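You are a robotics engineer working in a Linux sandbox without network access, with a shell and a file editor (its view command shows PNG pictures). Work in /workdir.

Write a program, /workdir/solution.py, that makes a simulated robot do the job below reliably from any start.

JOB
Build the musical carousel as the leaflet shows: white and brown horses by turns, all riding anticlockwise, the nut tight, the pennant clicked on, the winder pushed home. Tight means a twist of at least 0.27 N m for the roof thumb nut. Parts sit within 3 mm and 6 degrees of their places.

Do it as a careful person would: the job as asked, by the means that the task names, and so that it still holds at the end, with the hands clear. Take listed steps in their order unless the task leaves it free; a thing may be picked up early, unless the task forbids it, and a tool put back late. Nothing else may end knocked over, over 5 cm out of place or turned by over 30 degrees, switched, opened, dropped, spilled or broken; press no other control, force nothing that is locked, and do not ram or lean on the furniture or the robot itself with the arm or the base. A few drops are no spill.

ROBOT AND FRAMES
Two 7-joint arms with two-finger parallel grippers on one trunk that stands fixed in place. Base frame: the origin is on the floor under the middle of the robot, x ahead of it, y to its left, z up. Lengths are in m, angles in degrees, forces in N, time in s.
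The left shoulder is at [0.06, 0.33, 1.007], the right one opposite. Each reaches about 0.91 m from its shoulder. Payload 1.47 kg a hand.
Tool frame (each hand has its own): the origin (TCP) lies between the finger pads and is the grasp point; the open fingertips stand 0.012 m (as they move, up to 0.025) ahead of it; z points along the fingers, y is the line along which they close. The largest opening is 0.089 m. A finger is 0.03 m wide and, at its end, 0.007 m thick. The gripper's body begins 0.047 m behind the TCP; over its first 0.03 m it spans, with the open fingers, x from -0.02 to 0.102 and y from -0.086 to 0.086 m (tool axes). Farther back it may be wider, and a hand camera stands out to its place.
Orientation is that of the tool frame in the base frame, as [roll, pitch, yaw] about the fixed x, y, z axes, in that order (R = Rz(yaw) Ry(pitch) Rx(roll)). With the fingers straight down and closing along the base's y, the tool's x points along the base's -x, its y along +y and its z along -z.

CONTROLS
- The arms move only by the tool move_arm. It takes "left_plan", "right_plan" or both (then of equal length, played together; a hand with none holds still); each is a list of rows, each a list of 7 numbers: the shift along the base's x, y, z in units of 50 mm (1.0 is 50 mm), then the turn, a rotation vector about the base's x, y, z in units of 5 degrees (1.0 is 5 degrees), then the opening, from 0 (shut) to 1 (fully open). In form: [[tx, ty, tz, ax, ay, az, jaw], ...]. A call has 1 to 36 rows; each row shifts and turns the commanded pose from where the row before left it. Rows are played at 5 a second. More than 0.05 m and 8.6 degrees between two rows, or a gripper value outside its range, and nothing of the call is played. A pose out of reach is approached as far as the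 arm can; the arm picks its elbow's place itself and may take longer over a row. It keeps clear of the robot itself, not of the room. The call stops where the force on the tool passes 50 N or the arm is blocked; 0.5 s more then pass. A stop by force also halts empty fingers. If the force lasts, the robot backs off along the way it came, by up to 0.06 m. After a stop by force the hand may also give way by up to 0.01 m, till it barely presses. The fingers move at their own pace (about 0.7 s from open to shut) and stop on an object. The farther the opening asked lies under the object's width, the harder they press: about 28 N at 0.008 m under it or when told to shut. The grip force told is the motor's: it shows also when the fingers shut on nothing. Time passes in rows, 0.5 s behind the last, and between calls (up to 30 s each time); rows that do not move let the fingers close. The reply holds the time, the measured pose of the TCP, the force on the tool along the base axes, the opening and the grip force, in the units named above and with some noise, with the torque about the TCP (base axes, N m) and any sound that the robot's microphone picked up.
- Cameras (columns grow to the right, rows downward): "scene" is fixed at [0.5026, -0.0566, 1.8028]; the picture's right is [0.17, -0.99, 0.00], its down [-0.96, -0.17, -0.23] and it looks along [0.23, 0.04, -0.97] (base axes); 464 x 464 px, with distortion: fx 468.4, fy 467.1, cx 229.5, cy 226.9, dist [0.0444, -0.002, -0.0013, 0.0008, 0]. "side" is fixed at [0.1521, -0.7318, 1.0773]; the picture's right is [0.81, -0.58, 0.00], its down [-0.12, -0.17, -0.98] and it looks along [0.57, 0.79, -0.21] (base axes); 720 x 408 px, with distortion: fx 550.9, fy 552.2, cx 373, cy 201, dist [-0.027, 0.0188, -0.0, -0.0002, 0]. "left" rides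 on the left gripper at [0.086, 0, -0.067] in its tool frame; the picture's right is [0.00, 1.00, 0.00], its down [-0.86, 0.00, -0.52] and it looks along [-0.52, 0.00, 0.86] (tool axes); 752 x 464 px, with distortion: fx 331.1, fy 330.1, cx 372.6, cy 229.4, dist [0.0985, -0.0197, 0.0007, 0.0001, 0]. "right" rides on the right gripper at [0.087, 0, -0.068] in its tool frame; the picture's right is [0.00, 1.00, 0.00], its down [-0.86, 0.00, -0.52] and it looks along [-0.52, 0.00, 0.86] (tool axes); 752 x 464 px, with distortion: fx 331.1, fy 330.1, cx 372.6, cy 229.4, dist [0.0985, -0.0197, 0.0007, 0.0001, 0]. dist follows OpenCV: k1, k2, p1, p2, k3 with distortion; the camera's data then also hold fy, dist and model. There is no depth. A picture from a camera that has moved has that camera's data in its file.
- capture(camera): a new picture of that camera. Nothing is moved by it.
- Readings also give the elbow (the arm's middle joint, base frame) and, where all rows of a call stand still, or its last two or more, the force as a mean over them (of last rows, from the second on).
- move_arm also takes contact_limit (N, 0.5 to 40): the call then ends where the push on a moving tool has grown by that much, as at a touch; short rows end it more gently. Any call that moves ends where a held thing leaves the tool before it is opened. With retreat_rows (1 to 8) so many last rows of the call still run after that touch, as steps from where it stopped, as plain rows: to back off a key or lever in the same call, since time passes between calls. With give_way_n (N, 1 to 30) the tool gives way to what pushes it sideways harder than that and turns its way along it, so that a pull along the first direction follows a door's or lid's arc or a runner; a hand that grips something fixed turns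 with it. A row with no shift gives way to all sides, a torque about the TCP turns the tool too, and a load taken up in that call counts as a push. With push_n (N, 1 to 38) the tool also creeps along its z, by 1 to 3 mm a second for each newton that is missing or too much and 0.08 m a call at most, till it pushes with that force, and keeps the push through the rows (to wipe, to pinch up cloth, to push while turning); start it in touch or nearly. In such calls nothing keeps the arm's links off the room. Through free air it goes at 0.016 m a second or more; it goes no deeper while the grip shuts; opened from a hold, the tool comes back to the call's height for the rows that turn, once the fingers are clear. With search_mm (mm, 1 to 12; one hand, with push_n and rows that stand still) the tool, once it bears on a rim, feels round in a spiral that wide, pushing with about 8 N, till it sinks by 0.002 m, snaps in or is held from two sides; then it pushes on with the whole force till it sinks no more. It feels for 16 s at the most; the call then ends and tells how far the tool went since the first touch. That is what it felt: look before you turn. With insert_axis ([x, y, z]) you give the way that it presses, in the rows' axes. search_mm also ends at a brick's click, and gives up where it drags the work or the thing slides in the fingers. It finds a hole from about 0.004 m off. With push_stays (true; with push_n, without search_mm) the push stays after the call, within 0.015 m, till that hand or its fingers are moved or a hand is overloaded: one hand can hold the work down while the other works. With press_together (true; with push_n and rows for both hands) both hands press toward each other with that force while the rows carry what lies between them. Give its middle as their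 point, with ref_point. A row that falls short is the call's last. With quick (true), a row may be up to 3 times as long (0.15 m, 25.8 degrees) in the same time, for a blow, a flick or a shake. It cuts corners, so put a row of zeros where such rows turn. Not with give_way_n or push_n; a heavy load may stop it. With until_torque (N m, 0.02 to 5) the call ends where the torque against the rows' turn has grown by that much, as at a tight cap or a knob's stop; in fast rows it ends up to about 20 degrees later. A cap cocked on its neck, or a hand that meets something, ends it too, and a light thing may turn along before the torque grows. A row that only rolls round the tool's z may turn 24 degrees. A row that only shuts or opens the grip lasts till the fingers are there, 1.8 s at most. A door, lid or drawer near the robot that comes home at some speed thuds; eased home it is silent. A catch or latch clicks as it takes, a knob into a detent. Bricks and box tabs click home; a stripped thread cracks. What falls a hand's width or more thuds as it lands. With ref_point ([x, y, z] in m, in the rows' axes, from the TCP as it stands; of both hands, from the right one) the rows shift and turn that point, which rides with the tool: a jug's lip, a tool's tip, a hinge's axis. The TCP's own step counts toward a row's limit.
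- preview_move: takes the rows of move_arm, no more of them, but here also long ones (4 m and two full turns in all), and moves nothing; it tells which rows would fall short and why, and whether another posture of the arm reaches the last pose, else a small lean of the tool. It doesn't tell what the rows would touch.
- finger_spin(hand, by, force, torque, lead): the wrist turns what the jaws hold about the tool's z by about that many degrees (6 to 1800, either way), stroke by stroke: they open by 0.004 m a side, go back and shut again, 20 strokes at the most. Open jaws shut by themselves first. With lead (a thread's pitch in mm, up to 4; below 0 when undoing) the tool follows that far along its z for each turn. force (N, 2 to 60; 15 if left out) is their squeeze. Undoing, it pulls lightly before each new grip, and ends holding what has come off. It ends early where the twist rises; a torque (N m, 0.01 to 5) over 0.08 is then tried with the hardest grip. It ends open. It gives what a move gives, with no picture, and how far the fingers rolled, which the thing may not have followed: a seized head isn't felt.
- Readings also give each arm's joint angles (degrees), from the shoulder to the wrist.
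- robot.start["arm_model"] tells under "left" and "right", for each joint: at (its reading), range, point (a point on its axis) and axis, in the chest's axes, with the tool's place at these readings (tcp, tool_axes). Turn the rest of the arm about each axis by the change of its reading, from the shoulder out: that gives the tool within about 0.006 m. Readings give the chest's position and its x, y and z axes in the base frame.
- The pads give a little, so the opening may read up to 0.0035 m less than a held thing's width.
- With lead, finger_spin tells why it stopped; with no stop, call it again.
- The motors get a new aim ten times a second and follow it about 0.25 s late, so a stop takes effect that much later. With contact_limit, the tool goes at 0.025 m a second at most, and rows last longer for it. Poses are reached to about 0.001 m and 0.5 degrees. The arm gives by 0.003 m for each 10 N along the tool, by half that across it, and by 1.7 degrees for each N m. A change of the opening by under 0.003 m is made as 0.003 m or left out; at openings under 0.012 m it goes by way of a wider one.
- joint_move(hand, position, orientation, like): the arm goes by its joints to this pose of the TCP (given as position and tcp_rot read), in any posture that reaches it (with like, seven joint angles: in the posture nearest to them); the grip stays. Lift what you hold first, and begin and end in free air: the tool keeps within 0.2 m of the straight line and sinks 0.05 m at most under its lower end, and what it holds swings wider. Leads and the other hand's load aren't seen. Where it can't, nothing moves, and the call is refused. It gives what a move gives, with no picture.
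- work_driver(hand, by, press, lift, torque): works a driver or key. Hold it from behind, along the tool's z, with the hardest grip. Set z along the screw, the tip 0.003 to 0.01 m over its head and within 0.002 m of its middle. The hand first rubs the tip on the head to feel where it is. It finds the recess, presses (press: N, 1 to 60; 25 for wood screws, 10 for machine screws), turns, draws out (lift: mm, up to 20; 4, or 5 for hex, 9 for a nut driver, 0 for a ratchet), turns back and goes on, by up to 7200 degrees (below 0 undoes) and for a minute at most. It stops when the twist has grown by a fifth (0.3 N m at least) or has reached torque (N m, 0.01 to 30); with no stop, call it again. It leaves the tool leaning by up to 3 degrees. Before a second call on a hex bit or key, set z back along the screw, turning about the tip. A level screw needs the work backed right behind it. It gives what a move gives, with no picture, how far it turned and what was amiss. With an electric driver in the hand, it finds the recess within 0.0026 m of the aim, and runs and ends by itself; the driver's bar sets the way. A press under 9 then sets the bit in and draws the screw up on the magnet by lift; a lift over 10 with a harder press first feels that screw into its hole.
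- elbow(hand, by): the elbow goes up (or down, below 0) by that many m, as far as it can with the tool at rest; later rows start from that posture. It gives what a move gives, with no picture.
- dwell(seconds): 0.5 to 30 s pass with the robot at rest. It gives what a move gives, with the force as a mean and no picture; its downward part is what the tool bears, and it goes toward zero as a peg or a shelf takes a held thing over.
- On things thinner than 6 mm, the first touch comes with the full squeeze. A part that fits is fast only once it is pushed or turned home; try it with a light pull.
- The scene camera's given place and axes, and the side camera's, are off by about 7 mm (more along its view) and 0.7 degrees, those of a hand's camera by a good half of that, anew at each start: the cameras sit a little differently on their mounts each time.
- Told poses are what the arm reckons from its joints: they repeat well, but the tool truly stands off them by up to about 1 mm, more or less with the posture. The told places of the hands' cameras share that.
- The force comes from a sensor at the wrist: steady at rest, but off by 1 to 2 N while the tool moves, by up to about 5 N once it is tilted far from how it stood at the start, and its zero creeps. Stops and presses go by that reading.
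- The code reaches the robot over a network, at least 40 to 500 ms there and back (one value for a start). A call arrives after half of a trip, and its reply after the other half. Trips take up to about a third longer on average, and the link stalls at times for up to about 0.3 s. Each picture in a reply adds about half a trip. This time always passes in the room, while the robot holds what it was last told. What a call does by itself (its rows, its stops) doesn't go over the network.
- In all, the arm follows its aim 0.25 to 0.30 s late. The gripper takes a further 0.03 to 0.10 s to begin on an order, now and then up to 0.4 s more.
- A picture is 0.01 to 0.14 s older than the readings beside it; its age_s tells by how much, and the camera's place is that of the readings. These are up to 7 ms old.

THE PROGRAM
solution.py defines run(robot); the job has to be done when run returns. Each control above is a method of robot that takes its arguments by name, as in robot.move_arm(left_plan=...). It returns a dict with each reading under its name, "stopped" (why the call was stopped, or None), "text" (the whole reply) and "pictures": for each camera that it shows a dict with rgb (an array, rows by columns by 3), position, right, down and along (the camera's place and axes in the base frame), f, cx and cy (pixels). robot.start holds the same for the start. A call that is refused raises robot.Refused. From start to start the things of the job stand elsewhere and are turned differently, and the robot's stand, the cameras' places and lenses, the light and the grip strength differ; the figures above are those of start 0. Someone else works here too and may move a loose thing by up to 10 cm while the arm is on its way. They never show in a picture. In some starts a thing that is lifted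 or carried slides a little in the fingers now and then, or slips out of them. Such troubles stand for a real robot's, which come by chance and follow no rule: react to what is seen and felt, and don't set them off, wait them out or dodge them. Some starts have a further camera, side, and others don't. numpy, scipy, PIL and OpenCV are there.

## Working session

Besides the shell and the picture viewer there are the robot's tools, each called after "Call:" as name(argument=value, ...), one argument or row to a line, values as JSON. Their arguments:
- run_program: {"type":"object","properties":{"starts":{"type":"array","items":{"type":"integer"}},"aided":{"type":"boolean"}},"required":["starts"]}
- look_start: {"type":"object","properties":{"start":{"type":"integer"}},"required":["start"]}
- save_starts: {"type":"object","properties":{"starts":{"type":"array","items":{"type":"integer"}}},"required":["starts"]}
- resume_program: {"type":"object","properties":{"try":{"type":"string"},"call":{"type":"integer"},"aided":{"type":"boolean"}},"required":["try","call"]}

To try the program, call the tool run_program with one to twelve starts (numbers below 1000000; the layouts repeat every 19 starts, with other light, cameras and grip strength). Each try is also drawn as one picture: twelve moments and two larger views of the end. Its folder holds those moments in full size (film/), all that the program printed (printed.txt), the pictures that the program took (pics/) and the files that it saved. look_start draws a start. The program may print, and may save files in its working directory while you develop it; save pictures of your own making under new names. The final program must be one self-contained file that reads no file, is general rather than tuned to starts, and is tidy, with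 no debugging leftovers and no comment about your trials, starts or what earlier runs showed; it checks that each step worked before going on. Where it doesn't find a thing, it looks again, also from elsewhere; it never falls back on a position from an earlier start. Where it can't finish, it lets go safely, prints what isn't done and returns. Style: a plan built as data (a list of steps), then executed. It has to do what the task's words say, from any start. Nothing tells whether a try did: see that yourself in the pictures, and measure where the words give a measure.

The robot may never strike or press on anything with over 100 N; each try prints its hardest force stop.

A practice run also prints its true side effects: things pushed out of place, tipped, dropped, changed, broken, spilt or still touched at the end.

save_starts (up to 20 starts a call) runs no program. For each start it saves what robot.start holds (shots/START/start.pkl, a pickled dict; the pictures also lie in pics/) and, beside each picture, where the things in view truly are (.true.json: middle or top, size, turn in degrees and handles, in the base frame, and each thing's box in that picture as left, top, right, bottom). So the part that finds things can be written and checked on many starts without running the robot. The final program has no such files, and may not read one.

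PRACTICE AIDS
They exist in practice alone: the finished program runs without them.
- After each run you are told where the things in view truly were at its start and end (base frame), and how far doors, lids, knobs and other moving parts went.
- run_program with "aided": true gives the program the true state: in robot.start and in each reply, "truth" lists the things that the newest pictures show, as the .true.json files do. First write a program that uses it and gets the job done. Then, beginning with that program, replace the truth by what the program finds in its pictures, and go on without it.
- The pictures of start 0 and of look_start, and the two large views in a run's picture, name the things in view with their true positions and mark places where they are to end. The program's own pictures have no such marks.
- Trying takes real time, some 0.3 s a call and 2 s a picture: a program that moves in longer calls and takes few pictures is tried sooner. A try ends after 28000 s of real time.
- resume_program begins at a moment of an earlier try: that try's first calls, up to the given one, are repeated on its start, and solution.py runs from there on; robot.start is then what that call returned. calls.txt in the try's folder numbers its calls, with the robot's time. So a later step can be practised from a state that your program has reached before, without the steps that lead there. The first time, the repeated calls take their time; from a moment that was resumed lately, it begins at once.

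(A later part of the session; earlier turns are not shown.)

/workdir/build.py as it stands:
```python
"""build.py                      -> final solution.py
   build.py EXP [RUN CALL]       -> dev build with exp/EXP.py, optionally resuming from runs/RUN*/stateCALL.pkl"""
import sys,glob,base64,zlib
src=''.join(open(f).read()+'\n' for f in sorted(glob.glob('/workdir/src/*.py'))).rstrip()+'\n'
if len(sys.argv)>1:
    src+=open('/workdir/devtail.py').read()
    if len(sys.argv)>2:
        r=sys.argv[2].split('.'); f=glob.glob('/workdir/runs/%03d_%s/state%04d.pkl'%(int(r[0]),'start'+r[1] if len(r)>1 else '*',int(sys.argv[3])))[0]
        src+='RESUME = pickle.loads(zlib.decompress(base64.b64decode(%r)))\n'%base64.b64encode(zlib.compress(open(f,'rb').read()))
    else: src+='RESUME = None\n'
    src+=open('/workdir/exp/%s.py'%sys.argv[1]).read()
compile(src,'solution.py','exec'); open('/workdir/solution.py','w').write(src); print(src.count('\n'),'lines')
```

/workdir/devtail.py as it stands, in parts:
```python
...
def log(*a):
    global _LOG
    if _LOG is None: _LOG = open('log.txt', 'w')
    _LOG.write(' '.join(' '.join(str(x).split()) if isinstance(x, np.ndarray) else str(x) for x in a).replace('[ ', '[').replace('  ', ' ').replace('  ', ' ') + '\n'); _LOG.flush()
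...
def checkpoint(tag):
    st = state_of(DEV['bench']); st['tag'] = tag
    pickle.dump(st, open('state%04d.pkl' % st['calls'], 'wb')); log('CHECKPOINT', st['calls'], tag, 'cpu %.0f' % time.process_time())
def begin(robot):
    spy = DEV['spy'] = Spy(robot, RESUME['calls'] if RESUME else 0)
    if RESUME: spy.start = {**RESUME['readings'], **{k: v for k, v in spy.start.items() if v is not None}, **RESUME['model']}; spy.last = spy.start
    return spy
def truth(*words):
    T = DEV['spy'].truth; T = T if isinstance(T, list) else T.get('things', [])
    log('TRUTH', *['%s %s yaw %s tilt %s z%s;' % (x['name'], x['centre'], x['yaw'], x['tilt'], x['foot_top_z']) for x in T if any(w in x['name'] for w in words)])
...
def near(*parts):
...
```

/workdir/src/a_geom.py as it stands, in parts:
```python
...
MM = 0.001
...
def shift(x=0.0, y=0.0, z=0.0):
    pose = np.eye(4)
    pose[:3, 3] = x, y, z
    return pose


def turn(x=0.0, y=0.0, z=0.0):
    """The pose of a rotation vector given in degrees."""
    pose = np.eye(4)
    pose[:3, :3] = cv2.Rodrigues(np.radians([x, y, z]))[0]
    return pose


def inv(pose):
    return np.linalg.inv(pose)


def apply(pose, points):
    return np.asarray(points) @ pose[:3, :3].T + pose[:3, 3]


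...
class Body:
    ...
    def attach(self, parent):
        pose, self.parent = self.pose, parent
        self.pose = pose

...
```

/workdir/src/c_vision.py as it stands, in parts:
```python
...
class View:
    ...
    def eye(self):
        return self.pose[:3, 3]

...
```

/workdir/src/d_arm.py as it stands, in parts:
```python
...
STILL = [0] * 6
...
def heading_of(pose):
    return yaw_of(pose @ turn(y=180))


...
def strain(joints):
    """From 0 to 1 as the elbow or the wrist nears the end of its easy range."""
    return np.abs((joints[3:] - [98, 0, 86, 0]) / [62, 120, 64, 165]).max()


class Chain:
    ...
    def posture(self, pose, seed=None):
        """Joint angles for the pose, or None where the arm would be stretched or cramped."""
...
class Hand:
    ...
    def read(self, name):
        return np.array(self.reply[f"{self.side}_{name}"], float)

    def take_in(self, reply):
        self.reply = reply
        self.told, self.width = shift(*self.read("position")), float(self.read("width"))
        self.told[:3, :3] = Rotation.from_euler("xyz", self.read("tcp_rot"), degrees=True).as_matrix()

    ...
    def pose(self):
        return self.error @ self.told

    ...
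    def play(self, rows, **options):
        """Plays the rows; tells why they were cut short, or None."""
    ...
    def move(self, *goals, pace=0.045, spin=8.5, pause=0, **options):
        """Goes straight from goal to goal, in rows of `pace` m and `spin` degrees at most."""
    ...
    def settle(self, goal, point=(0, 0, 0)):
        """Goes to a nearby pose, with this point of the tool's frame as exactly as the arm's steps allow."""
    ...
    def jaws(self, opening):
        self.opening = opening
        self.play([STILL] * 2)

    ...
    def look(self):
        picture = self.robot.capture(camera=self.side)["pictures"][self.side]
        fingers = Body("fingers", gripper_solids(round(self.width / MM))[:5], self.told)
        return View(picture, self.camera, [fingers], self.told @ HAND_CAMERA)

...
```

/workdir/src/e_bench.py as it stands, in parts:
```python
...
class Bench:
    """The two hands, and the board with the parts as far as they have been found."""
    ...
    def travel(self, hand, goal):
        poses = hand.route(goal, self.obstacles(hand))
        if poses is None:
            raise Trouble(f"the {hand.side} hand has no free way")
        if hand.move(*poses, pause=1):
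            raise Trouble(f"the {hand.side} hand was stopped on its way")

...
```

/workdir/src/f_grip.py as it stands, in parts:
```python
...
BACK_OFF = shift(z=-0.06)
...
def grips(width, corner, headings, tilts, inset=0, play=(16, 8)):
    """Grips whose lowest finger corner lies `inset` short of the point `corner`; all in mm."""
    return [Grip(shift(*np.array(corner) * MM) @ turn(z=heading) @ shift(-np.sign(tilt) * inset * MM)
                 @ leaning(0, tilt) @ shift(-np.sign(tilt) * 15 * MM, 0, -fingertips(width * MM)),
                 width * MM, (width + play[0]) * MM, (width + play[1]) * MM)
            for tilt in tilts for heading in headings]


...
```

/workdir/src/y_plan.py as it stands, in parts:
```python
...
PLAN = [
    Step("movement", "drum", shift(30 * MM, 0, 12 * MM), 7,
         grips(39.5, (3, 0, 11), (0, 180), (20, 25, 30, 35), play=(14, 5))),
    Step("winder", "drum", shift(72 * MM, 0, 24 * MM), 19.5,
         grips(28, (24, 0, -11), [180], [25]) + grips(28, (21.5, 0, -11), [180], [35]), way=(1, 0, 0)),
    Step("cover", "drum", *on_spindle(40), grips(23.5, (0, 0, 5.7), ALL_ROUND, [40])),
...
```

```bash
cd /workdir; cat > exp/m5.py <<'E'
@guarded
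def run(robot):
    b = Bench(begin(robot))
    st = PLAN[10]; p = b.parts[st.part]; base = b.parts[st.base]; h = b.hands[0]; g = st.grips[0]
    axis = shift(*p.pose[:3, 3]); p.attach(base); h.held = None; first = h.pose
    def at(a): return shift(z=h.pose[2, 3] - first[2, 3]) @ axis @ turn(z=a) @ inv(axis) @ first
    ok = [a for a in range(-160, 161, 8) if (j := h.chain.posture(at(a))) is not None and strain(j) < 0.85]
    log(ok[0], ok[-1]); now = 0
    for i in range(34):
        stop = h.play([[0, 0, 0, 0, 0, -8 / 5]] * ((now - ok[0]) // 8) + [STILL] * 2, ref_point=(axis[:3, 3] - first[:3, 3] if i == 0 else axis[:3, 3] - at(now)[:3, 3]).tolist(), until_torque=0.15, push_n=5, insert_axis=[0, 0, -1])
        if stop: break
        h.jaws(g.loose)
        if i % 4 == 0: b.look(h); truth('nut', 'l roof', 'l drum'); checkpoint('stroke')
        now = ok[-1]; goal = at(now)
        h.move(*[at(a) for a in ok[1:]], pause=1); h.settle(goal)
        h.jaws(0)
    b.robot.dwell(seconds=0.5); b.look(h); truth('nut', 'l roof', 'l drum'); checkpoint('snug')
E
python build.py m5 19 281
```

```text
1420 lines
```

Call:
resume_program(
  try="019_start0",
  call=281,
  aided=true,
)

```text
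start 0: the program ran to its end; ended at 915 s after 120 calls; force stops 0; side effects: mc horse2 on the floor; mc finial is still touched; picture: runs/020_start0/film.png
truly, at the start (base frame, m): carousel drum middle [0.704, -0.012, 0.854], turned -91.0 degrees; music movement middle [0.582, 0.157, 0.762], turned -91.0 degrees; drum cover middle [0.779, 0.268, 0.756], turned -91.0 degrees; carousel platform middle [0.62, 0.274, 0.758], turned -91.0 degrees; white carousel horse middle [0.573, -0.146, 0.797], turned -91.0 degrees; brown carousel horse middle [0.572, -0.236, 0.797], turned -91.0 degrees; white carousel horse middle [0.57, -0.326, 0.797], turned -91.0 degrees; brown carousel horse middle [0.637, -0.192, 0.797], turned -91.0 degrees; mirror column middle [0.634, -0.295, 0.792], turned -91.0 degrees; carousel roof middle [0.759, -0.287, 0.769], turned -91.0 degrees; carousel winder middle [0.657, 0.155, 0.764], turned -91.0 degrees; roof thumb nut middle [0.576, 0.082, 0.761], turned -91.0 degrees; carousel pennant middle [0.573, -0.055, 0.768], turned -91.0 degrees; carousel project board middle [0.704, -0.011, 0.751], turned -91.0 degrees
truly, at the end (base frame, m): carousel drum middle [0.701, -0.011, 0.855], turned -95.0 degrees; drum cover middle [0.701, -0.01, 0.797], turned -94.0 degrees; carousel platform middle [0.701, -0.01, 0.813], turned -96.0 degrees; white carousel horse middle [0.575, -0.147, 0.797], turned -91.0 degrees; brown carousel horse middle [0.573, -0.237, 0.797], turned -91.0 degrees; brown carousel horse middle [0.746, -0.012, 0.856], turned 85.0 degrees; mirror column middle [0.701, -0.01, 0.865], turned -106.0 degrees; carousel roof middle [0.701, -0.01, 0.928], turned -95.0 degrees; carousel winder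 middle [0.695, -0.083, 0.773], turned -95.0 degrees; roof thumb nut middle [0.702, -0.01, 0.961], turned -36.0 degrees; carousel pennant middle [0.573, -0.055, 0.768], turned -91.0 degrees; carousel project board middle [0.704, -0.011, 0.751], turned -91.0 degrees; carousel leaflet middle [1.025, -0.029, 0.873], turned -96.0 degrees
```

```bash
cd /workdir && grep -v capture runs/020*/log.txt | grep -E "until|TRUTH|CHECK|REFUS|\||dwell l|rror" | sed "s/ F\[[^]]*\] M/ M/; s/carousel //g; s/{[^}]*}//; s/ q\[[^]]*\]//; s/ tilt 0 z\[[^]]*\]//g" | cut -c1-200
```

```text
 #282 move_ l n6  t675 p[699.8 -6. 985.2] r[179.8 -27.4 -91.3] M[-0.73 0.07 4.05] T[0.08 0.12 -0.02] w23.8 g27
TRUTH drum [0.7, -0.011, 0.854] yaw -92.0; roof [0.7, -0.009, 0.928] yaw -93.0; roof thumb nut [0.7, -0.009, 0.967] yaw -80.0;
CHECKPOINT 284 stroke cpu 1
 #291 move_ l n18  t691 p[700. -5.6 983.9] r[180. -26.5 -91.7] M[-0.97 1.72 4.48] T[0.1 0.16 -0.05] w24.2 g28
 #296 move_ l n18  t703 p[700.3 -5. 983.4] r[179.8 -26.7 -90.8] M[-0.17 1.69 4.98] T[0.12 -0.01 0. ] w24.2 g28
 #302 move_ l n18  t717 p[700.2 -5.6 983.3] r[179.8 -26.7 -91.8] M[0.59 0.26 5.41] T[0.08 0. 0. ] w23.0 g28
 #307 move_ l n18  t729 p[700.1 -5.4 982.8] r[180. -26.5 -91.2] M[1.11 0.51 4.73] T[0.03 -0.04 -0.01] w23.8 g28
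TRUTH drum [0.7, -0.011, 0.854] yaw -93.0; roof [0.7, -0.01, 0.928] yaw -93.0; roof thumb nut [0.7, -0.01, 0.966] yaw 130.0;
CHECKPOINT 309 stroke cpu 2
 #316 move_ l n18  t746 p[702.2 -5.5 981. ] r[-179.9 -26.9 -91.2] M[3.41 0.56 5.38] T[0.1 -0.09 -0.01] w24.2 g28
 #321 move_ l n18  t758 p[702.2 -3.9 979.6] r[-179.3 -26.7 -91.4] M[3.07 1.02 5.5 ] T[0.08 -0.05 0.03] w24.2 g28
 #327 move_ l n18  t772 p[702.1 -4. 979.3] r[-179.3 -26.5 -91.5] M[2.51 1.43 4.84] T[0.1 -0.08 0.03] w23.8 g28
 #332 move_ l n18  t784 p[701.8 -4. 978.8] r[-179.5 -26.8 -91.4] M[2.94 1.63 5.65] T[0.12 -0.06 0.03] w23.0 g28
TRUTH drum [0.702, -0.011, 0.854] yaw -97.0; roof [0.702, -0.01, 0.928] yaw -97.0; roof thumb nut [0.703, -0.01, 0.964] yaw -18.0;
CHECKPOINT 334 stroke cpu 3
 #339 move_ l n18  t798 p[702.5 -5.3 978.9] r[-179.6 -26.6 -91.8] M[-0.2 1.7 5.02] T[0.1 -0.06 0.02] w23.8 g28
 #348 move_ l n18  t814 p[702. -5.4 978.1] r[-179.4 -26.6 -91.5] M[0.92 1.19 5. ] T[0.08 0.11 0.04] w24.2 g28
 #353 move_ l n18  t826 p[702.3 -5.4 977.8] r[179.6 -26.7 -91.1] M[2.18 1.05 4.99] T[0.06 -0.03 0.03] w23.8 g28
 #361 move_ l n18  t842 p[702.5 -5.2 977.4] r[-179.8 -26.7 -91.1] M[-0.21 0.92 4.8 ] T[0.11 -0.09 0.01] w23.0 g28
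TRUTH drum [0.702, -0.011, 0.854] yaw -97.0; roof [0.702, -0.01, 0.928] yaw -97.0; roof thumb nut [0.702, -0.01, 0.963] yaw -169.0;
CHECKPOINT 363 stroke cpu 3
 #369 move_ l n18  t856 p[701.9 -4.7 976.8] r[-179.5 -26.8 -91.3] M[1.97 0.11 4.83] T[0.05 -0.03 0.01] w24.2 g29
 #376 move_ l n18  t871 p[702.2 -5.2 976.7] r[179.8 -26.6 -91.2] M[2.24 0.25 5.3 ] T[0.07 -0.07 0.04] w24.2 g28
 #385 move_ l n18  t887 p[702.1 -5.8 976.2] r[-179.4 -26.7 -91.9] M[1.04 -0.44 5.28] T[0.09 0.15 0.01] w23.8 g28
 #392 move_ l n18  t901 p[702. -5.2 975.7] r[-179.5 -26.5 -91.5] M[0.76 0.62 4.54] T[0.09 0.04 0.01] w23.8 g28
TRUTH drum [0.702, -0.011, 0.854] yaw -97.0; roof [0.702, -0.01, 0.928] yaw -97.0; roof thumb nut [0.702, -0.01, 0.962] yaw 40.0;
CHECKPOINT 394 stroke cpu 4
 #399 move_ l n18  t914 p[698.1 -5.8 974.9] r[179.4 -26.8 -50. ] F[-1.3 -0.7 1.1] T[0.11 -0.01 -0.11] w23.0 g28 STOP stopped in row 12 (left hand): the torque grew by the amount asked; the commanded p
 #400 dwell l n0  t915 p[698.3 -6. 975. ] r[179.4 -26.8 -49.9] M[-1.86 -0.47 0.57] T[0.1 0.04 -0.03] w23.0 g28
TRUTH drum [0.701, -0.011, 0.855] yaw -95.0; roof [0.701, -0.01, 0.928] yaw -95.0; roof thumb nut [0.702, -0.01, 0.961] yaw -36.0;
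CHECKPOINT 401 snug cpu 5
```

```bash
cd /workdir; grep -E '^ *#(31[0-9]|32[0-7]|39[2-9]) ' runs/020*/log.txt | sed "s/ F\[[^]]*\] M/ M/; s/carousel //g; s/{[^}]*}//; s/move_ l//" | cut -c1-150
```

```text
 #310  n17 t735 p[696.1 -12.9 978.7] r[179.2 -26.6 37.1] F[0.5 -0.4 0. ] T[0.07 0.06 0.06] w31.6 g0 q[46 50 -22 49 -8 73 72]
 #311  n2 t736 p[697.4 -13.1 983.3] r[179.2 -26.6 37. ] F[0.5 -0.5 -0.1] T[0.1 0.06 0.06] w31.6 g0 q[46 51 -22 47 -8 74 71]
 #312  n2 t737 p[697.2 -11.7 983.1] r[179.2 -26.6 37. ] F[0.5 -0.4 0.1] T[0.08 0.06 0.05] w31.6 g0 q[46 51 -22 48 -8 73 71]
 #313  n2 t738 p[697.3 -12.8 983.3] r[179.2 -26.6 37. ] F[0.6 -0.4 0.1] T[0.07 0.1 0.06] w31.6 g0 q[46 51 -22 48 -8 73 71]
 #314  n2 t739 p[697.3 -12.7 983.1] r[179.2 -26.6 37. ] F[0.6 -0.4 0. ] T[0.08 0.07 0.05] w31.6 g0 q[46 51 -22 48 -8 73 71]
 #315  n2 t742 p[696.3 -12.2 981.6] r[179.3 -26.5 37. ] M[-0.26 -0.21 -0.04] T[0.11 0.08 0.07] w24.2 g28 q[46 50 -22 48 -8 73 71]
 #316  n18  t746 p[702.2 -5.5 981. ] r[-179.9 -26.9 -91.2] M[3.41 0.56 5.38] T[0.1 -0.09 -0.01] w24.2 g28 q[ 9 51 24 48 7 73 -69]
 #317  n2 t748 p[702.2 -5.5 980.2] r[179.4 -26.5 -90.9] M[0.36 -0.31 -0.1 ] T[0.06 0.03 -0.04] w32.0 g0 q[10 52 24 45 6 75 -69]
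 #318  n17 t752 p[694.9 -13.2 973.5] r[179.2 -26.8 36.6] F[0.4 -0.4 0.1] T[0.08 0.05 0.06] w32.0 g0 q[46 49 -21 52 -10 71 72]
 #319  n2 t753 p[697. -12.5 979.8] r[-179.7 -26.5 36.5] F[0.4 -0.4 0.1] T[0.08 0.05 0.05] w32.0 g0 q[45 52 -21 45 -9 75 71]
 #320  n2 t754 p[697.2 -13. 980.2] r[-179.8 -26.5 36.5] M[1.47 -1.7 0.43] T[0.05 0.02 0.04] w24.2 g28 q[45 52 -21 45 -9 75 71]
 #321  n18  t758 p[702.2 -3.9 979.6] r[-179.3 -26.7 -91.4] M[3.07 1.02 5.5 ] T[0.08 -0.05 0.03] w24.2 g28 q[ 8 50 25 50 6 71 -70]
 #322  n2 t761 p[702.3 -3.7 979.6] r[-179.3 -26.7 -91.3] M[0.47 -0.44 0.07] T[0.06 -0.01 -0.01] w32.0 g0 q[ 8 50 25 50 6 71 -69]
 #323  n17 t765 p[694.6 -15.3 974.5] r[179.2 -26.4 36.3] F[0.3 -0.7 0.2] T[0.11 0.05 0.06] w32.0 g0 q[45 50 -20 51 -10 71 72]
 #324  n2 t766 p[696.8 -11.9 979.3] r[179.8 -26.8 36.6] F[0.3 -0.8 0. ] T[0.14 0.03 0.07] w32.0 g0 q[45 51 -20 48 -10 74 72]
 #325  n2 t767 p[696.8 -13.1 979.6] r[179.8 -26.8 36.6] F[0.2 -0.7 0.2] T[0.11 0.02 0.05] w32.0 g0 q[45 51 -20 47 -10 74 72]
 #326  n2 t768 p[696.9 -13.6 979.6] r[179.8 -26.8 36.6] M[1.31 -1.42 0.16] T[0.14 0.05 0.06] w23.8 g28 q[45 51 -20 47 -10 74 72]
 #327  n18  t772 p[702.1 -4. 979.3] r[-179.3 -26.5 -91.5] M[2.51 1.43 4.84] T[0.1 -0.08 0.03] w23.8 g28 q[ 8 51 26 50 5 72 -69]
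 #392  n18  t901 p[702. -5.2 975.7] r[-179.5 -26.5 -91.5] M[0.76 0.62 4.54] T[0.09 0.04 0.01] w23.8 g28 q[ 7 52 29 50 2 71 -68]
 #393  n2 t902 p[702. -5.1 975.7] r[-179.4 -26.5 -91.6] M[0.12 -0.61 -0.34] T[0.05 -0.02 0. ] w31.6 g0 q[ 7 52 29 50 2 71 -68]
 #394 capture left
 #395  n17 t907 p[696.1 -13.2 971.1] r[179.3 -26.6 37.1] F[0. -0.4 -0.6] T[0.11 -0.03 0.04] w31.6 g0 q[43 50 -16 50 -13 72 74]
 #396  n2 t908 p[697.1 -13. 975.6] r[179.3 -26.6 37. ] F[0.3 -0.6 -0.3] T[0.12 0.02 0.06] w31.6 g0 q[43 50 -16 49 -13 73 74]
 #397  n2 t909 p[696.8 -12.3 975.7] r[179.2 -26.6 37. ] F[0.2 -0.7 -0.2] T[0.12 0.01 0.05] w31.6 g0 q[43 50 -16 49 -13 72 74]
 #398  n2 t910 p[697.1 -12.8 975.9] r[179.2 -26.6 37. ] M[1.32 -1.63 -0.08] T[0.12 -0.01 0.05] w24.2 g28 q[43 50 -16 49 -13 72 74]
 #399  n18  t914 p[698.1 -5.8 974.9] r[179.4 -26.8 -50. ] F[-1.3 -0.7 1.1] T[0.11 -0.01 -0.11] w23.0 g28 q[12 34 18 79 2 44 -26] STOP stopped in row 1
```

```bash
cd /workdir; cat > exp/m5.py <<'E'
@guarded
def run(robot):
    b = Bench(begin(robot))
    st = PLAN[10]; p = b.parts[st.part]; base = b.parts[st.base]; h = b.hands[0]; g = st.grips[0]
    axis = np.array([.702, -.0097, .9497]) + (h.pose[:3, 3] - h.told[:3, 3])
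    def at(a): return shift(*axis) @ turn(z=a) @ g.tool
    def stroke(n, d, **k):
        p0 = h.pose
        stop = h.play([[0, 0, 0, 0, 0, -d / 5]] * n + [STILL] * 3, ref_point=(axis - p0[:3, 3]).tolist(), insert_axis=[0, 0, -1], **k)
        return stop
    for i in range(8):
        h.move(shift(z=0.003) @ h.pose, pause=1)
        h.move(*[at(a) for a in np.arange(heading_of(h.pose) % 360 + 7, 200, 8)], at(200), pause=1); h.move(at(200), pause=1)
        h.jaws(0); p0 = h.pose
        stop = stroke(12, 8, push_n=5, until_torque=0.12)
        if stop: break
        M = h.pose @ inv(p0); fixed = np.linalg.solve(np.eye(2) - M[:2, :2], (apply(M, axis) - axis)[:2]); log('fixed', fixed * 1000)
        axis += [*0.7 * fixed, -96 / 360 * MM]
        h.jaws(g.loose)
    b.robot.dwell(seconds=0.5); b.look(h); truth('nut', 'l roof', 'l drum', 'platf'); checkpoint('snug')
    for i in range(10):
        stroke(2, 2, push_n=6)
        if i % 3 == 0: b.look(h); truth('nut', 'l roof', 'l drum', 'platf')
        if h.read('ft_torque')[2] > 0.42: break
    b.look(h); truth('nut', 'l roof', 'l drum', 'platf')
E
python build.py m5 20 394
```

```text
1428 lines
```

Call:
resume_program(
  try="020_start0",
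  call=394,
  aided=true,
)

```text
start 0: the program ran to its end; ended at 933 s after 22 calls; force stops 0; side effects: mc horse2 on the floor; mc finial is still touched; picture: runs/021_start0/film.png
truly, at the start (base frame, m): carousel drum middle [0.704, -0.012, 0.854], turned -91.0 degrees; music movement middle [0.582, 0.157, 0.762], turned -91.0 degrees; drum cover middle [0.779, 0.268, 0.756], turned -91.0 degrees; carousel platform middle [0.62, 0.274, 0.758], turned -91.0 degrees; white carousel horse middle [0.573, -0.146, 0.797], turned -91.0 degrees; brown carousel horse middle [0.572, -0.236, 0.797], turned -91.0 degrees; white carousel horse middle [0.57, -0.326, 0.797], turned -91.0 degrees; brown carousel horse middle [0.637, -0.192, 0.797], turned -91.0 degrees; mirror column middle [0.634, -0.295, 0.792], turned -91.0 degrees; carousel roof middle [0.759, -0.287, 0.769], turned -91.0 degrees; carousel winder middle [0.657, 0.155, 0.764], turned -91.0 degrees; roof thumb nut middle [0.576, 0.082, 0.761], turned -91.0 degrees; carousel pennant middle [0.573, -0.055, 0.768], turned -91.0 degrees; carousel project board middle [0.704, -0.011, 0.751], turned -91.0 degrees
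truly, at the end (base frame, m): carousel drum middle [0.704, -0.011, 0.854], turned -102.0 degrees; drum cover middle [0.704, -0.01, 0.796], turned -101.0 degrees; carousel platform middle [0.704, -0.009, 0.813], turned -103.0 degrees; white carousel horse middle [0.575, -0.147, 0.797], turned -91.0 degrees; brown carousel horse middle [0.573, -0.237, 0.797], turned -91.0 degrees; brown carousel horse middle [0.748, -0.017, 0.856], turned 78.0 degrees; mirror column middle [0.704, -0.01, 0.865], turned -113.0 degrees; carousel roof middle [0.704, -0.01, 0.928], turned -102.0 degrees; carousel winder middle [0.689, -0.082, 0.773], turned -102.0 degrees; roof thumb nut middle [0.705, -0.009, 0.961], turned -46.0 degrees; carousel pennant middle [0.573, -0.055, 0.768], turned -91.0 degrees; carousel project board middle [0.704, -0.011, 0.751], turned -91.0 degrees; carousel leaflet middle [1.025, -0.029, 0.873], turned -96.0 degrees
```

```bash
cd /workdir && grep -v capture runs/021*/log.txt | grep -E "push_n|TRUTH|CHECK|REFUS|\||dwell l|rror|fixed| g2" | sed "s/ F\[[^]]*\] M/ M/; s/carousel //g; s/{[^}]*}//; s/ q\[[^]]*\]//; s/ tilt 0 z\[[^]]*\]//g; s/move_ l//" | cut -c1-210
```

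```text
 #398  n2 t910 p[698.7 -11.2 980.6] r[-179.8 -25.3 20.1] M[0.99 -1.72 -0.11] T[0.08 -0.02 0.05] w23.8 g28
 #399  n15  t913 p[698.7 -6.9 980.3] r[-179.8 -25.4 -54.4] F[-2.1 -0.3 0.9] T[0.12 0.06 0.01] w23.0 g28 STOP stopped in row 11 (left hand): the torque grew by the amount asked; the commanded pose is now the mea
 #400 dwell l n0  t914 p[698.9 -7.1 980.4] r[-179.7 -25.4 -54.4] M[-2.44 -0.02 0.7 ] T[0.07 0.1 -0.01] w23.0 g28
TRUTH drum [0.701, -0.011, 0.855] yaw -95.0; platform [0.7, -0.01, 0.813] yaw -96.0; roof [0.701, -0.01, 0.928] yaw -95.0; roof thumb nut [0.701, -0.01, 0.962] yaw -38.0;
CHECKPOINT 401 snug cpu 1
 #402  n5  t916 p[701.4 -4.2 980. ] r[-179.5 -25.6 -58.1] M[-0.92 2. 5. ] T[0.08 0.15 0.12] w23.0 g28
TRUTH drum [0.704, -0.009, 0.854] yaw -98.0; platform [0.703, -0.007, 0.813] yaw -99.0; roof [0.704, -0.008, 0.928] yaw -99.0; roof thumb nut [0.704, -0.007, 0.961] yaw -41.0;
 #404  n5  t918 p[702.4 -4.9 979.7] r[-179.4 -25.8 -62. ] M[-0.38 0.76 5.75] T[0.04 0.03 0.21] w23.8 g27
 #405  n5  t920 p[702.8 -5.1 979.5] r[-179.4 -25.9 -66.1] M[0.54 1.22 6.13] T[0.03 0.04 0.25] w23.8 g28
 #406  n5  t921 p[703.1 -5.3 979.4] r[-179.2 -25.8 -70. ] M[0.55 1.08 5.63] T[0.03 0. 0.23] w24.2 g28
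TRUTH drum [0.705, -0.009, 0.854] yaw -100.0; platform [0.704, -0.008, 0.813] yaw -101.0; roof [0.705, -0.008, 0.928] yaw -100.0; roof thumb nut [0.705, -0.008, 0.961] yaw -44.0;
 #408  n5  t924 p[703.3 -5.2 979.1] r[-179.2 -26. -74.1] M[0.68 0.06 5.45] T[0.06 -0.03 0.16] w24.2 g28
 #409  n5  t925 p[703.4 -5.3 978.9] r[-179. -26. -78.1] M[1.77 0.02 5.48] T[0.05 -0.08 0.14] w24.2 g28
 #410  n5  t927 p[703.8 -5.4 978.6] r[-178.9 -26. -82.3] M[1.43 0.11 5.78] T[0. -0.03 0.11] w23.8 g28
TRUTH drum [0.704, -0.01, 0.854] yaw -100.0; platform [0.704, -0.008, 0.813] yaw -101.0; roof [0.705, -0.008, 0.928] yaw -100.0; roof thumb nut [0.705, -0.008, 0.961] yaw -44.0;
 #412  n5  t929 p[704. -5.5 978.3] r[-178.9 -25.9 -86.5] M[1.4 0.47 5.42] T[0.06 -0.05 0.06] w23.0 g28
 #413  n5  t931 p[704.2 -5.6 978.2] r[-179.2 -26. -89.8] M[0.33 0.87 5.91] T[0.02 0. 0.2 ] w23.0 g28
 #414  n5  t932 p[704.2 -6.8 977.8] r[-179.1 -25.8 -94.2] M[-0.78 -0.04 5.78] T[-0.05 -0.07 0.22] w23.8 g28
TRUTH drum [0.704, -0.011, 0.854] yaw -102.0; platform [0.704, -0.009, 0.813] yaw -103.0; roof [0.704, -0.01, 0.928] yaw -102.0; roof thumb nut [0.704, -0.009, 0.961] yaw -46.0;
TRUTH drum [0.704, -0.011, 0.854] yaw -102.0; platform [0.704, -0.009, 0.813] yaw -103.0; roof [0.704, -0.01, 0.928] yaw -102.0; roof thumb nut [0.705, -0.009, 0.961] yaw -46.0;
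```

```bash
cd /workdir; cat > exp/m6.py <<'E'
@guarded
def run(robot):
    b = Bench(begin(robot))
    st = PLAN[10]; p = b.parts[st.part]; base = b.parts[st.base]; h, o = b.hands; g = st.grips[0]
    h.jaws(0.04); h.move(shift(z=0.04) @ h.pose, pause=1); p.local = shift(z=0.2)
    w = b.parts['winder']; wg = PLAN[1].grips[1]; o.opening = 0.06
    b.travel(o, w.pose @ wg.tool @ BACK_OFF)
    for _ in range(3):
        b.look(o, base); b.look(h, base)
    near(base, w, p)
    o.opening = wg.wide; o.move(w.pose @ wg.tool, pace=0.005, contact_limit=4); o.settle(w.pose @ wg.tool); o.jaws(0); checkpoint('held')
    def twist():
        F = h.read('mean force') if 'left_mean force' in h.reply else h.read('force')
        return (h.read('ft_torque') + np.cross(h.pose[:3, 3] - p.pose[:3, 3], F))[2]
    for tilt, inset, z in ((-25, 6, 2), (-25, 13, -3), (-20, 12, 0), (-40, 2, -3)):
        g = grips(23.6, (0, 0, z), [0], [tilt], inset=inset)[0]
        at = shift(*p.pose[:3, 3]) @ turn(z=175) @ g.tool
        h.move(shift(z=0.03) @ at, pause=1); b.look(h, base); at = shift(*p.pose[:3, 3]) @ turn(z=175) @ g.tool
        h.move(at, pace=0.01, pause=1); h.settle(at); h.jaws(0.03); t0 = twist(); h.jaws(0.03); t0 = (t0 + twist()) / 2
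        h.jaws(0); R = []
        for i in range(14):
            h.play([[0, 0, 0, 0, 0, -3 / 5]] + [STILL] * 2, ref_point=(p.pose[:3, 3] - h.pose[:3, 3]).tolist()); R.append(twist() - t0)
        log('RES', tilt, inset, z, np.array(R), h.read('force'), h.read('grip_force'))
        h.jaws(0.04); h.move(shift(z=0.03) @ h.pose, pause=1); b.look(h, base); truth('nut', 'l drum', 'l roof')
    g = grips(23.6, (0, 0, 0), [0], [-16], inset=12)[0]
    at = shift(*p.pose[:3, 3]) @ turn(z=155) @ g.tool
    h.move(shift(z=0.03) @ at, pause=1); h.move(at, pace=0.01, pause=1); h.settle(at); h.jaws(0.032); checkpoint('spin')
    h.take_in(b.robot.finger_spin(hand='left', by=10, force=60, torque=0.4))
    b.look(h, base); truth('nut', 'l drum', 'l roof')
E
python build.py m6 21 401
```

```text
1432 lines
```

Call:
resume_program(
  try="021_start0",
  call=401,
  aided=true,
)

```text
start 0: the program ran to its end; ended at 1052 s after 114 calls; force stops 0; side effects: mc horse2 on the floor; mc winder is still touched; picture: runs/022_start0/film.png
truly, at the start (base frame, m): carousel drum middle [0.704, -0.012, 0.854], turned -91.0 degrees; music movement middle [0.582, 0.157, 0.762], turned -91.0 degrees; drum cover middle [0.779, 0.268, 0.756], turned -91.0 degrees; carousel platform middle [0.62, 0.274, 0.758], turned -91.0 degrees; white carousel horse middle [0.573, -0.146, 0.797], turned -91.0 degrees; brown carousel horse middle [0.572, -0.236, 0.797], turned -91.0 degrees; white carousel horse middle [0.57, -0.326, 0.797], turned -91.0 degrees; brown carousel horse middle [0.637, -0.192, 0.797], turned -91.0 degrees; mirror column middle [0.634, -0.295, 0.792], turned -91.0 degrees; carousel roof middle [0.759, -0.287, 0.769], turned -91.0 degrees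; carousel winder middle [0.657, 0.155, 0.764], turned -91.0 degrees; roof thumb nut middle [0.576, 0.082, 0.761], turned -91.0 degrees; carousel pennant middle [0.573, -0.055, 0.768], turned -91.0 degrees; carousel project board middle [0.704, -0.011, 0.751], turned -91.0 degrees
truly, at the end (base frame, m): carousel drum middle [0.704, -0.011, 0.854], turned -98.0 degrees; drum cover middle [0.704, -0.01, 0.796], turned -97.0 degrees; carousel platform middle [0.704, -0.01, 0.813], turned -99.0 degrees; white carousel horse middle [0.575, -0.147, 0.797], turned -91.0 degrees; brown carousel horse middle [0.573, -0.237, 0.797], turned -90.0 degrees; brown carousel horse middle [0.749, -0.015, 0.856], turned 81.0 degrees; mirror column middle [0.705, -0.01, 0.865], turned -117.0 degrees; carousel roof middle [0.705, -0.01, 0.928], turned -128.0 degrees; carousel winder middle [0.695, -0.083, 0.773], turned -96.0 degrees; roof thumb nut middle [0.704, -0.01, 0.961], turned -46.0 degrees; carousel pennant middle [0.573, -0.055, 0.768], turned -91.0 degrees; carousel project board middle [0.704, -0.011, 0.751], turned -91.0 degrees; carousel leaflet middle [1.025, -0.029, 0.873], turned -96.0 degrees
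```

```bash
cd /workdir && grep -v capture runs/022*/log.txt | grep -E "RES|TRU|CHECK|REFUS|\||finge|rror|STOP" | sed "s/ F\[[^]]*\] M/ M/; s/carousel //g; s/{[^}]*}//; s/ q\[[^]]*\]//; s/ tilt 0 z\[[^]]*\]//g; s/move_ l//" | cut -c1-300
```

```text
TRUE drum [0.701, -0.011, 0.854] off [0.8 0.39 -0.25] yaw -95.0 believed -93.9 tilt 0 [0.749, 0.96]
TRUE winder [0.695, -0.083, 0.773] off [-0.46 -0.03 0.55] yaw -95.0 believed -97.0 tilt 4 [0.768, 0.777]
TRUE nut [0.701, -0.01, 0.961] off [-0.15 -0.24 0.35] yaw -38.0 believed -93.9 tilt 0 [0.949, 0.973]
CHECKPOINT 413 held cpu 4
RES -25 6 2 [0.2 0.18 0.14 0.1 0.05 0.18 0.18 0.29 0.27 0.23 0.23 0.22 0.07 0.09] [0.6 1.4 -0.1] 28.7
TRUTH drum [0.702, -0.011, 0.854] yaw -97.0; roof [0.702, -0.01, 0.928] yaw -97.0; roof thumb nut [0.703, -0.01, 0.961] yaw -40.0;
RES -25 13 -3 [0.23 0.17 0.16 0.13 0.1 0.08 0.24 0.31 0.3 0.29 0.27 0.24 0.2 0.17] [0.9 -0.2 -0.2] 27.7
TRUTH drum [0.703, -0.011, 0.854] yaw -97.0; roof [0.703, -0.01, 0.928] yaw -97.0; roof thumb nut [0.703, -0.01, 0.961] yaw -43.0;
RES -20 12 0 [0.25 0.21 0.18 0.12 0.12 0.04 0.12 0.21 0.31 0.27 0.24 0.21 0.15 0.11] [0.2 -0.4 -0.3] 27.6
TRUTH drum [0.703, -0.011, 0.854] yaw -97.0; roof [0.703, -0.01, 0.928] yaw -97.0; roof thumb nut [0.703, -0.01, 0.961] yaw -43.0;
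RES -40 2 -3 [0.38 0.31 0.27 0.21 0.16 0.09 0.14 0.21 0.31 0.35 0.31 0.27 0.24 0.21] [0.2 -1.2 -0.4] 28.3
TRUTH drum [0.703, -0.011, 0.854] yaw -97.0; roof [0.704, -0.01, 0.928] yaw -127.0; roof thumb nut [0.704, -0.01, 0.961] yaw -45.0;
CHECKPOINT 513 spin cpu 9
 #514 finge l n0  t1052 p[698.7 -8.2 976.6] r[-177.2 -15.2 -35.4] M[0.51 -0.37 -0.58] T[0.1 0.06 0.01] w35.5 g0
  | fingers rolled: 10.0
  | strokes: 1
TRUTH drum [0.704, -0.011, 0.854] yaw -98.0; roof [0.705, -0.01, 0.928] yaw -128.0; roof thumb nut [0.704, -0.01, 0.961] yaw -46.0;
```

```bash
cd /workdir; cat > exp/m6.py <<'E'
@guarded
def run(robot):
    b = Bench(begin(robot))
    st = PLAN[10]; p = b.parts[st.part]; base = b.parts[st.base]; h, o = b.hands; g = st.grips[0]
    def twist():
        F = h.read('mean force') if 'left_mean force' in h.reply else h.read('force')
        return (h.read('ft_torque') + np.cross(h.pose[:3, 3] - p.pose[:3, 3], F))[2]
    def zero():
        R = []
        for _ in range(3): h.jaws(0.034); R.append(twist())
        return np.mean(R)
    for tilt, inset, z in ((-25, 6, 1), (-40, 2, 1), (-40, 0, 6), (-60, -10, -2), (-80, -20, -1)):
        g = grips(23.6, (0, 0, z), [0], [tilt], inset=inset)[0]
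        at = shift(*p.pose[:3, 3]) @ turn(z=175) @ g.tool
        h.move(shift(z=0.03) @ at, pause=1); h.move(shift(z=0.03) @ at, pause=1); b.look(h, base); at = shift(*p.pose[:3, 3]) @ turn(z=175) @ g.tool
        if h.move(at, pace=0.01, pause=1, contact_limit=3): break
        h.settle(at); t0 = zero()
        h.jaws(0); R = []; W = []
        for i in range(14):
            h.play([[0, 0, 0, 0, 0, -3 / 5]] + [STILL] * 2, ref_point=(p.pose[:3, 3] - h.pose[:3, 3]).tolist()); R.append(twist()); W.append(h.width * 1000)
        F, G = h.read('force'), h.read('grip_force'); t1 = zero(); R = np.array(R) - np.linspace(t0, t1, 14)
        log('RES', tilt, inset, z, R, round(R[2:12].mean(), 3), F, G, np.array(W))
        h.jaws(0.04); h.move(shift(z=0.03) @ h.pose, pause=1); b.look(h, base); truth('nut', 'l drum', 'l roof')
    g = grips(23.6, (0, 0, 0), [0], [-16], inset=12)[0]
    at = shift(*p.pose[:3, 3]) @ turn(z=155) @ g.tool @ turn(z=-18)
    h.move(shift(z=0.03) @ at, pause=1); h.move(shift(z=0.03) @ at, pause=1); h.move(at, pace=0.01, pause=1); h.settle(at); h.jaws(0.032); checkpoint('spin')
    h.take_in(b.robot.finger_spin(hand='left', by=40, force=60, torque=0.5))
    b.look(h, base); truth('nut', 'l drum', 'l roof')
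E
python build.py m6 22 413
```

```text
1431 lines
```

Call:
resume_program(
  try="022_start0",
  call=413,
  aided=true,
)

```text
start 0: the program ran to its end; ended at 1116 s after 153 calls; force stops 0; side effects: mc horse2 on the floor; mc winder is still touched; picture: runs/023_start0/film.png
truly, at the start (base frame, m): carousel drum middle [0.704, -0.012, 0.854], turned -91.0 degrees; music movement middle [0.582, 0.157, 0.762], turned -91.0 degrees; drum cover middle [0.779, 0.268, 0.756], turned -91.0 degrees; carousel platform middle [0.62, 0.274, 0.758], turned -91.0 degrees; white carousel horse middle [0.573, -0.146, 0.797], turned -91.0 degrees; brown carousel horse middle [0.572, -0.236, 0.797], turned -91.0 degrees; white carousel horse middle [0.57, -0.326, 0.797], turned -91.0 degrees; brown carousel horse middle [0.637, -0.192, 0.797], turned -91.0 degrees; mirror column middle [0.634, -0.295, 0.792], turned -91.0 degrees; carousel roof middle [0.759, -0.287, 0.769], turned -91.0 degrees; carousel winder middle [0.657, 0.155, 0.764], turned -91.0 degrees; roof thumb nut middle [0.576, 0.082, 0.761], turned -91.0 degrees; carousel pennant middle [0.573, -0.055, 0.768], turned -91.0 degrees; carousel project board middle [0.704, -0.011, 0.751], turned -91.0 degrees
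truly, at the end (base frame, m): carousel drum middle [0.704, -0.011, 0.854], turned -97.0 degrees; drum cover middle [0.704, -0.01, 0.796], turned -97.0 degrees; carousel platform middle [0.703, -0.009, 0.813], turned -99.0 degrees; white carousel horse middle [0.575, -0.147, 0.797], turned -90.0 degrees; brown carousel horse middle [0.573, -0.237, 0.797], turned -90.0 degrees; brown carousel horse middle [0.749, -0.014, 0.856], turned 82.0 degrees; mirror column middle [0.704, -0.01, 0.865], turned -109.0 degrees; carousel roof middle [0.704, -0.01, 0.928], turned -98.0 degrees; carousel winder middle [0.695, -0.083, 0.773], turned -95.0 degrees; roof thumb nut middle [0.704, -0.009, 0.961], turned -47.0 degrees; carousel pennant middle [0.573, -0.055, 0.768], turned -91.0 degrees; carousel project board middle [0.704, -0.011, 0.751], turned -91.0 degrees; carousel leaflet middle [1.025, -0.029, 0.873], turned -96.0 degrees
```

```bash
cd /workdir && grep -v capture runs/023*/log.txt | grep -E "RES|TRU|CHECK|REFUS|\||finge|rror|STOP" | sed "s/ F\[[^]]*\] M/ M/; s/carousel //g; s/{[^}]*}//; s/ q\[[^]]*\]//; s/ tilt 0 z\[[^]]*\]//g; s/move_ l//" | cut -c1-300
```

```text
RES -25 6 1 [0.19 0.14 0.14 0.08 0.09 0.22 0.24 0.33 0.3 0.28 0.24 0.22 0.17 0.11] 0.215 [-0.4 -0.6 -0.1] 27.8 [24.2 24.2 24.2 23.8 23.8 23. 23. 23.8 23.8 23.8 24.2 24.2 24.2 24.2]
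TRUTH drum [0.701, -0.011, 0.854] yaw -95.0; roof [0.701, -0.01, 0.928] yaw -96.0; roof thumb nut [0.701, -0.009, 0.961] yaw -41.0;
RES -40 2 1 [0.25 0.19 0.16 0.14 0.12 0.05 0.16 0.29 0.29 0.3 0.24 0.24 0.19 0.13] 0.2 [1.2 0.8 -1. ] 28.0 [24.2 24.2 24.2 24.2 23.8 23.8 23. 23. 23.8 23.8 24.2 24.2 24.2 24.2]
TRUTH drum [0.703, -0.011, 0.854] yaw -97.0; roof [0.703, -0.01, 0.928] yaw -97.0; roof thumb nut [0.703, -0.01, 0.961] yaw -43.0;
RES -40 0 6 [0.28 0.21 0.16 0.15 0.04 0.06 0.11 0.21 0.3 0.31 0.3 0.27 0.21 0.2 ] 0.192 [2.7 -2.9 -0.1] 27.7 [24.2 24.2 24.2 24.2 23.8 23.8 23. 23. 23.8 23.8 23.8 24.2 24.2 24.2]
TRUTH drum [0.703, -0.011, 0.854] yaw -97.0; roof [0.703, -0.01, 0.928] yaw -97.0; roof thumb nut [0.703, -0.009, 0.961] yaw -42.0;
RES -60 -10 -2 [0.23 0.19 0.16 0.13 0.08 0.07 0.25 0.3 0.37 0.41 0.31 0.14 0.21 0.2 ] 0.222 [2.5 -0.6 -0.6] 27.7 [23.8 23.8 23.8 23.8 23.8 23. 23. 22.6 23. 23. 23. 23.8 23.8 23.8]
TRUTH drum [0.703, -0.011, 0.854] yaw -97.0; roof [0.703, -0.01, 0.928] yaw -97.0; roof thumb nut [0.703, -0.009, 0.961] yaw -46.0;
RES -80 -20 -1 [0.3 0.25 0.22 0.18 0.15 0.16 0.06 0.15 0.23 0.39 0.3 0.26 0.23 0.18] 0.21 [2.5 0.1 -0.2] 27.9 [23. 23. 23.8 23.8 23.8 23. 23. 22.6 22.6 22.6 23. 23. 23.8 23.8]
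TRUTH drum [0.703, -0.011, 0.854] yaw -97.0; roof [0.704, -0.01, 0.928] yaw -98.0; roof thumb nut [0.704, -0.009, 0.961] yaw -46.0;
CHECKPOINT 564 spin cpu 6
 #565 finge l n0  t1116 p[698.9 -7.1 977.4] r[-173.9 -14.7 -47.7] M[0.58 -0.66 -0.18] T[0.1 0.08 0.01] w36.3 g0
  | fingers rolled: 40.0
  | strokes: 1
TRUTH drum [0.704, -0.011, 0.854] yaw -97.0; roof [0.704, -0.01, 0.928] yaw -98.0; roof thumb nut [0.704, -0.009, 0.961] yaw -47.0;
```

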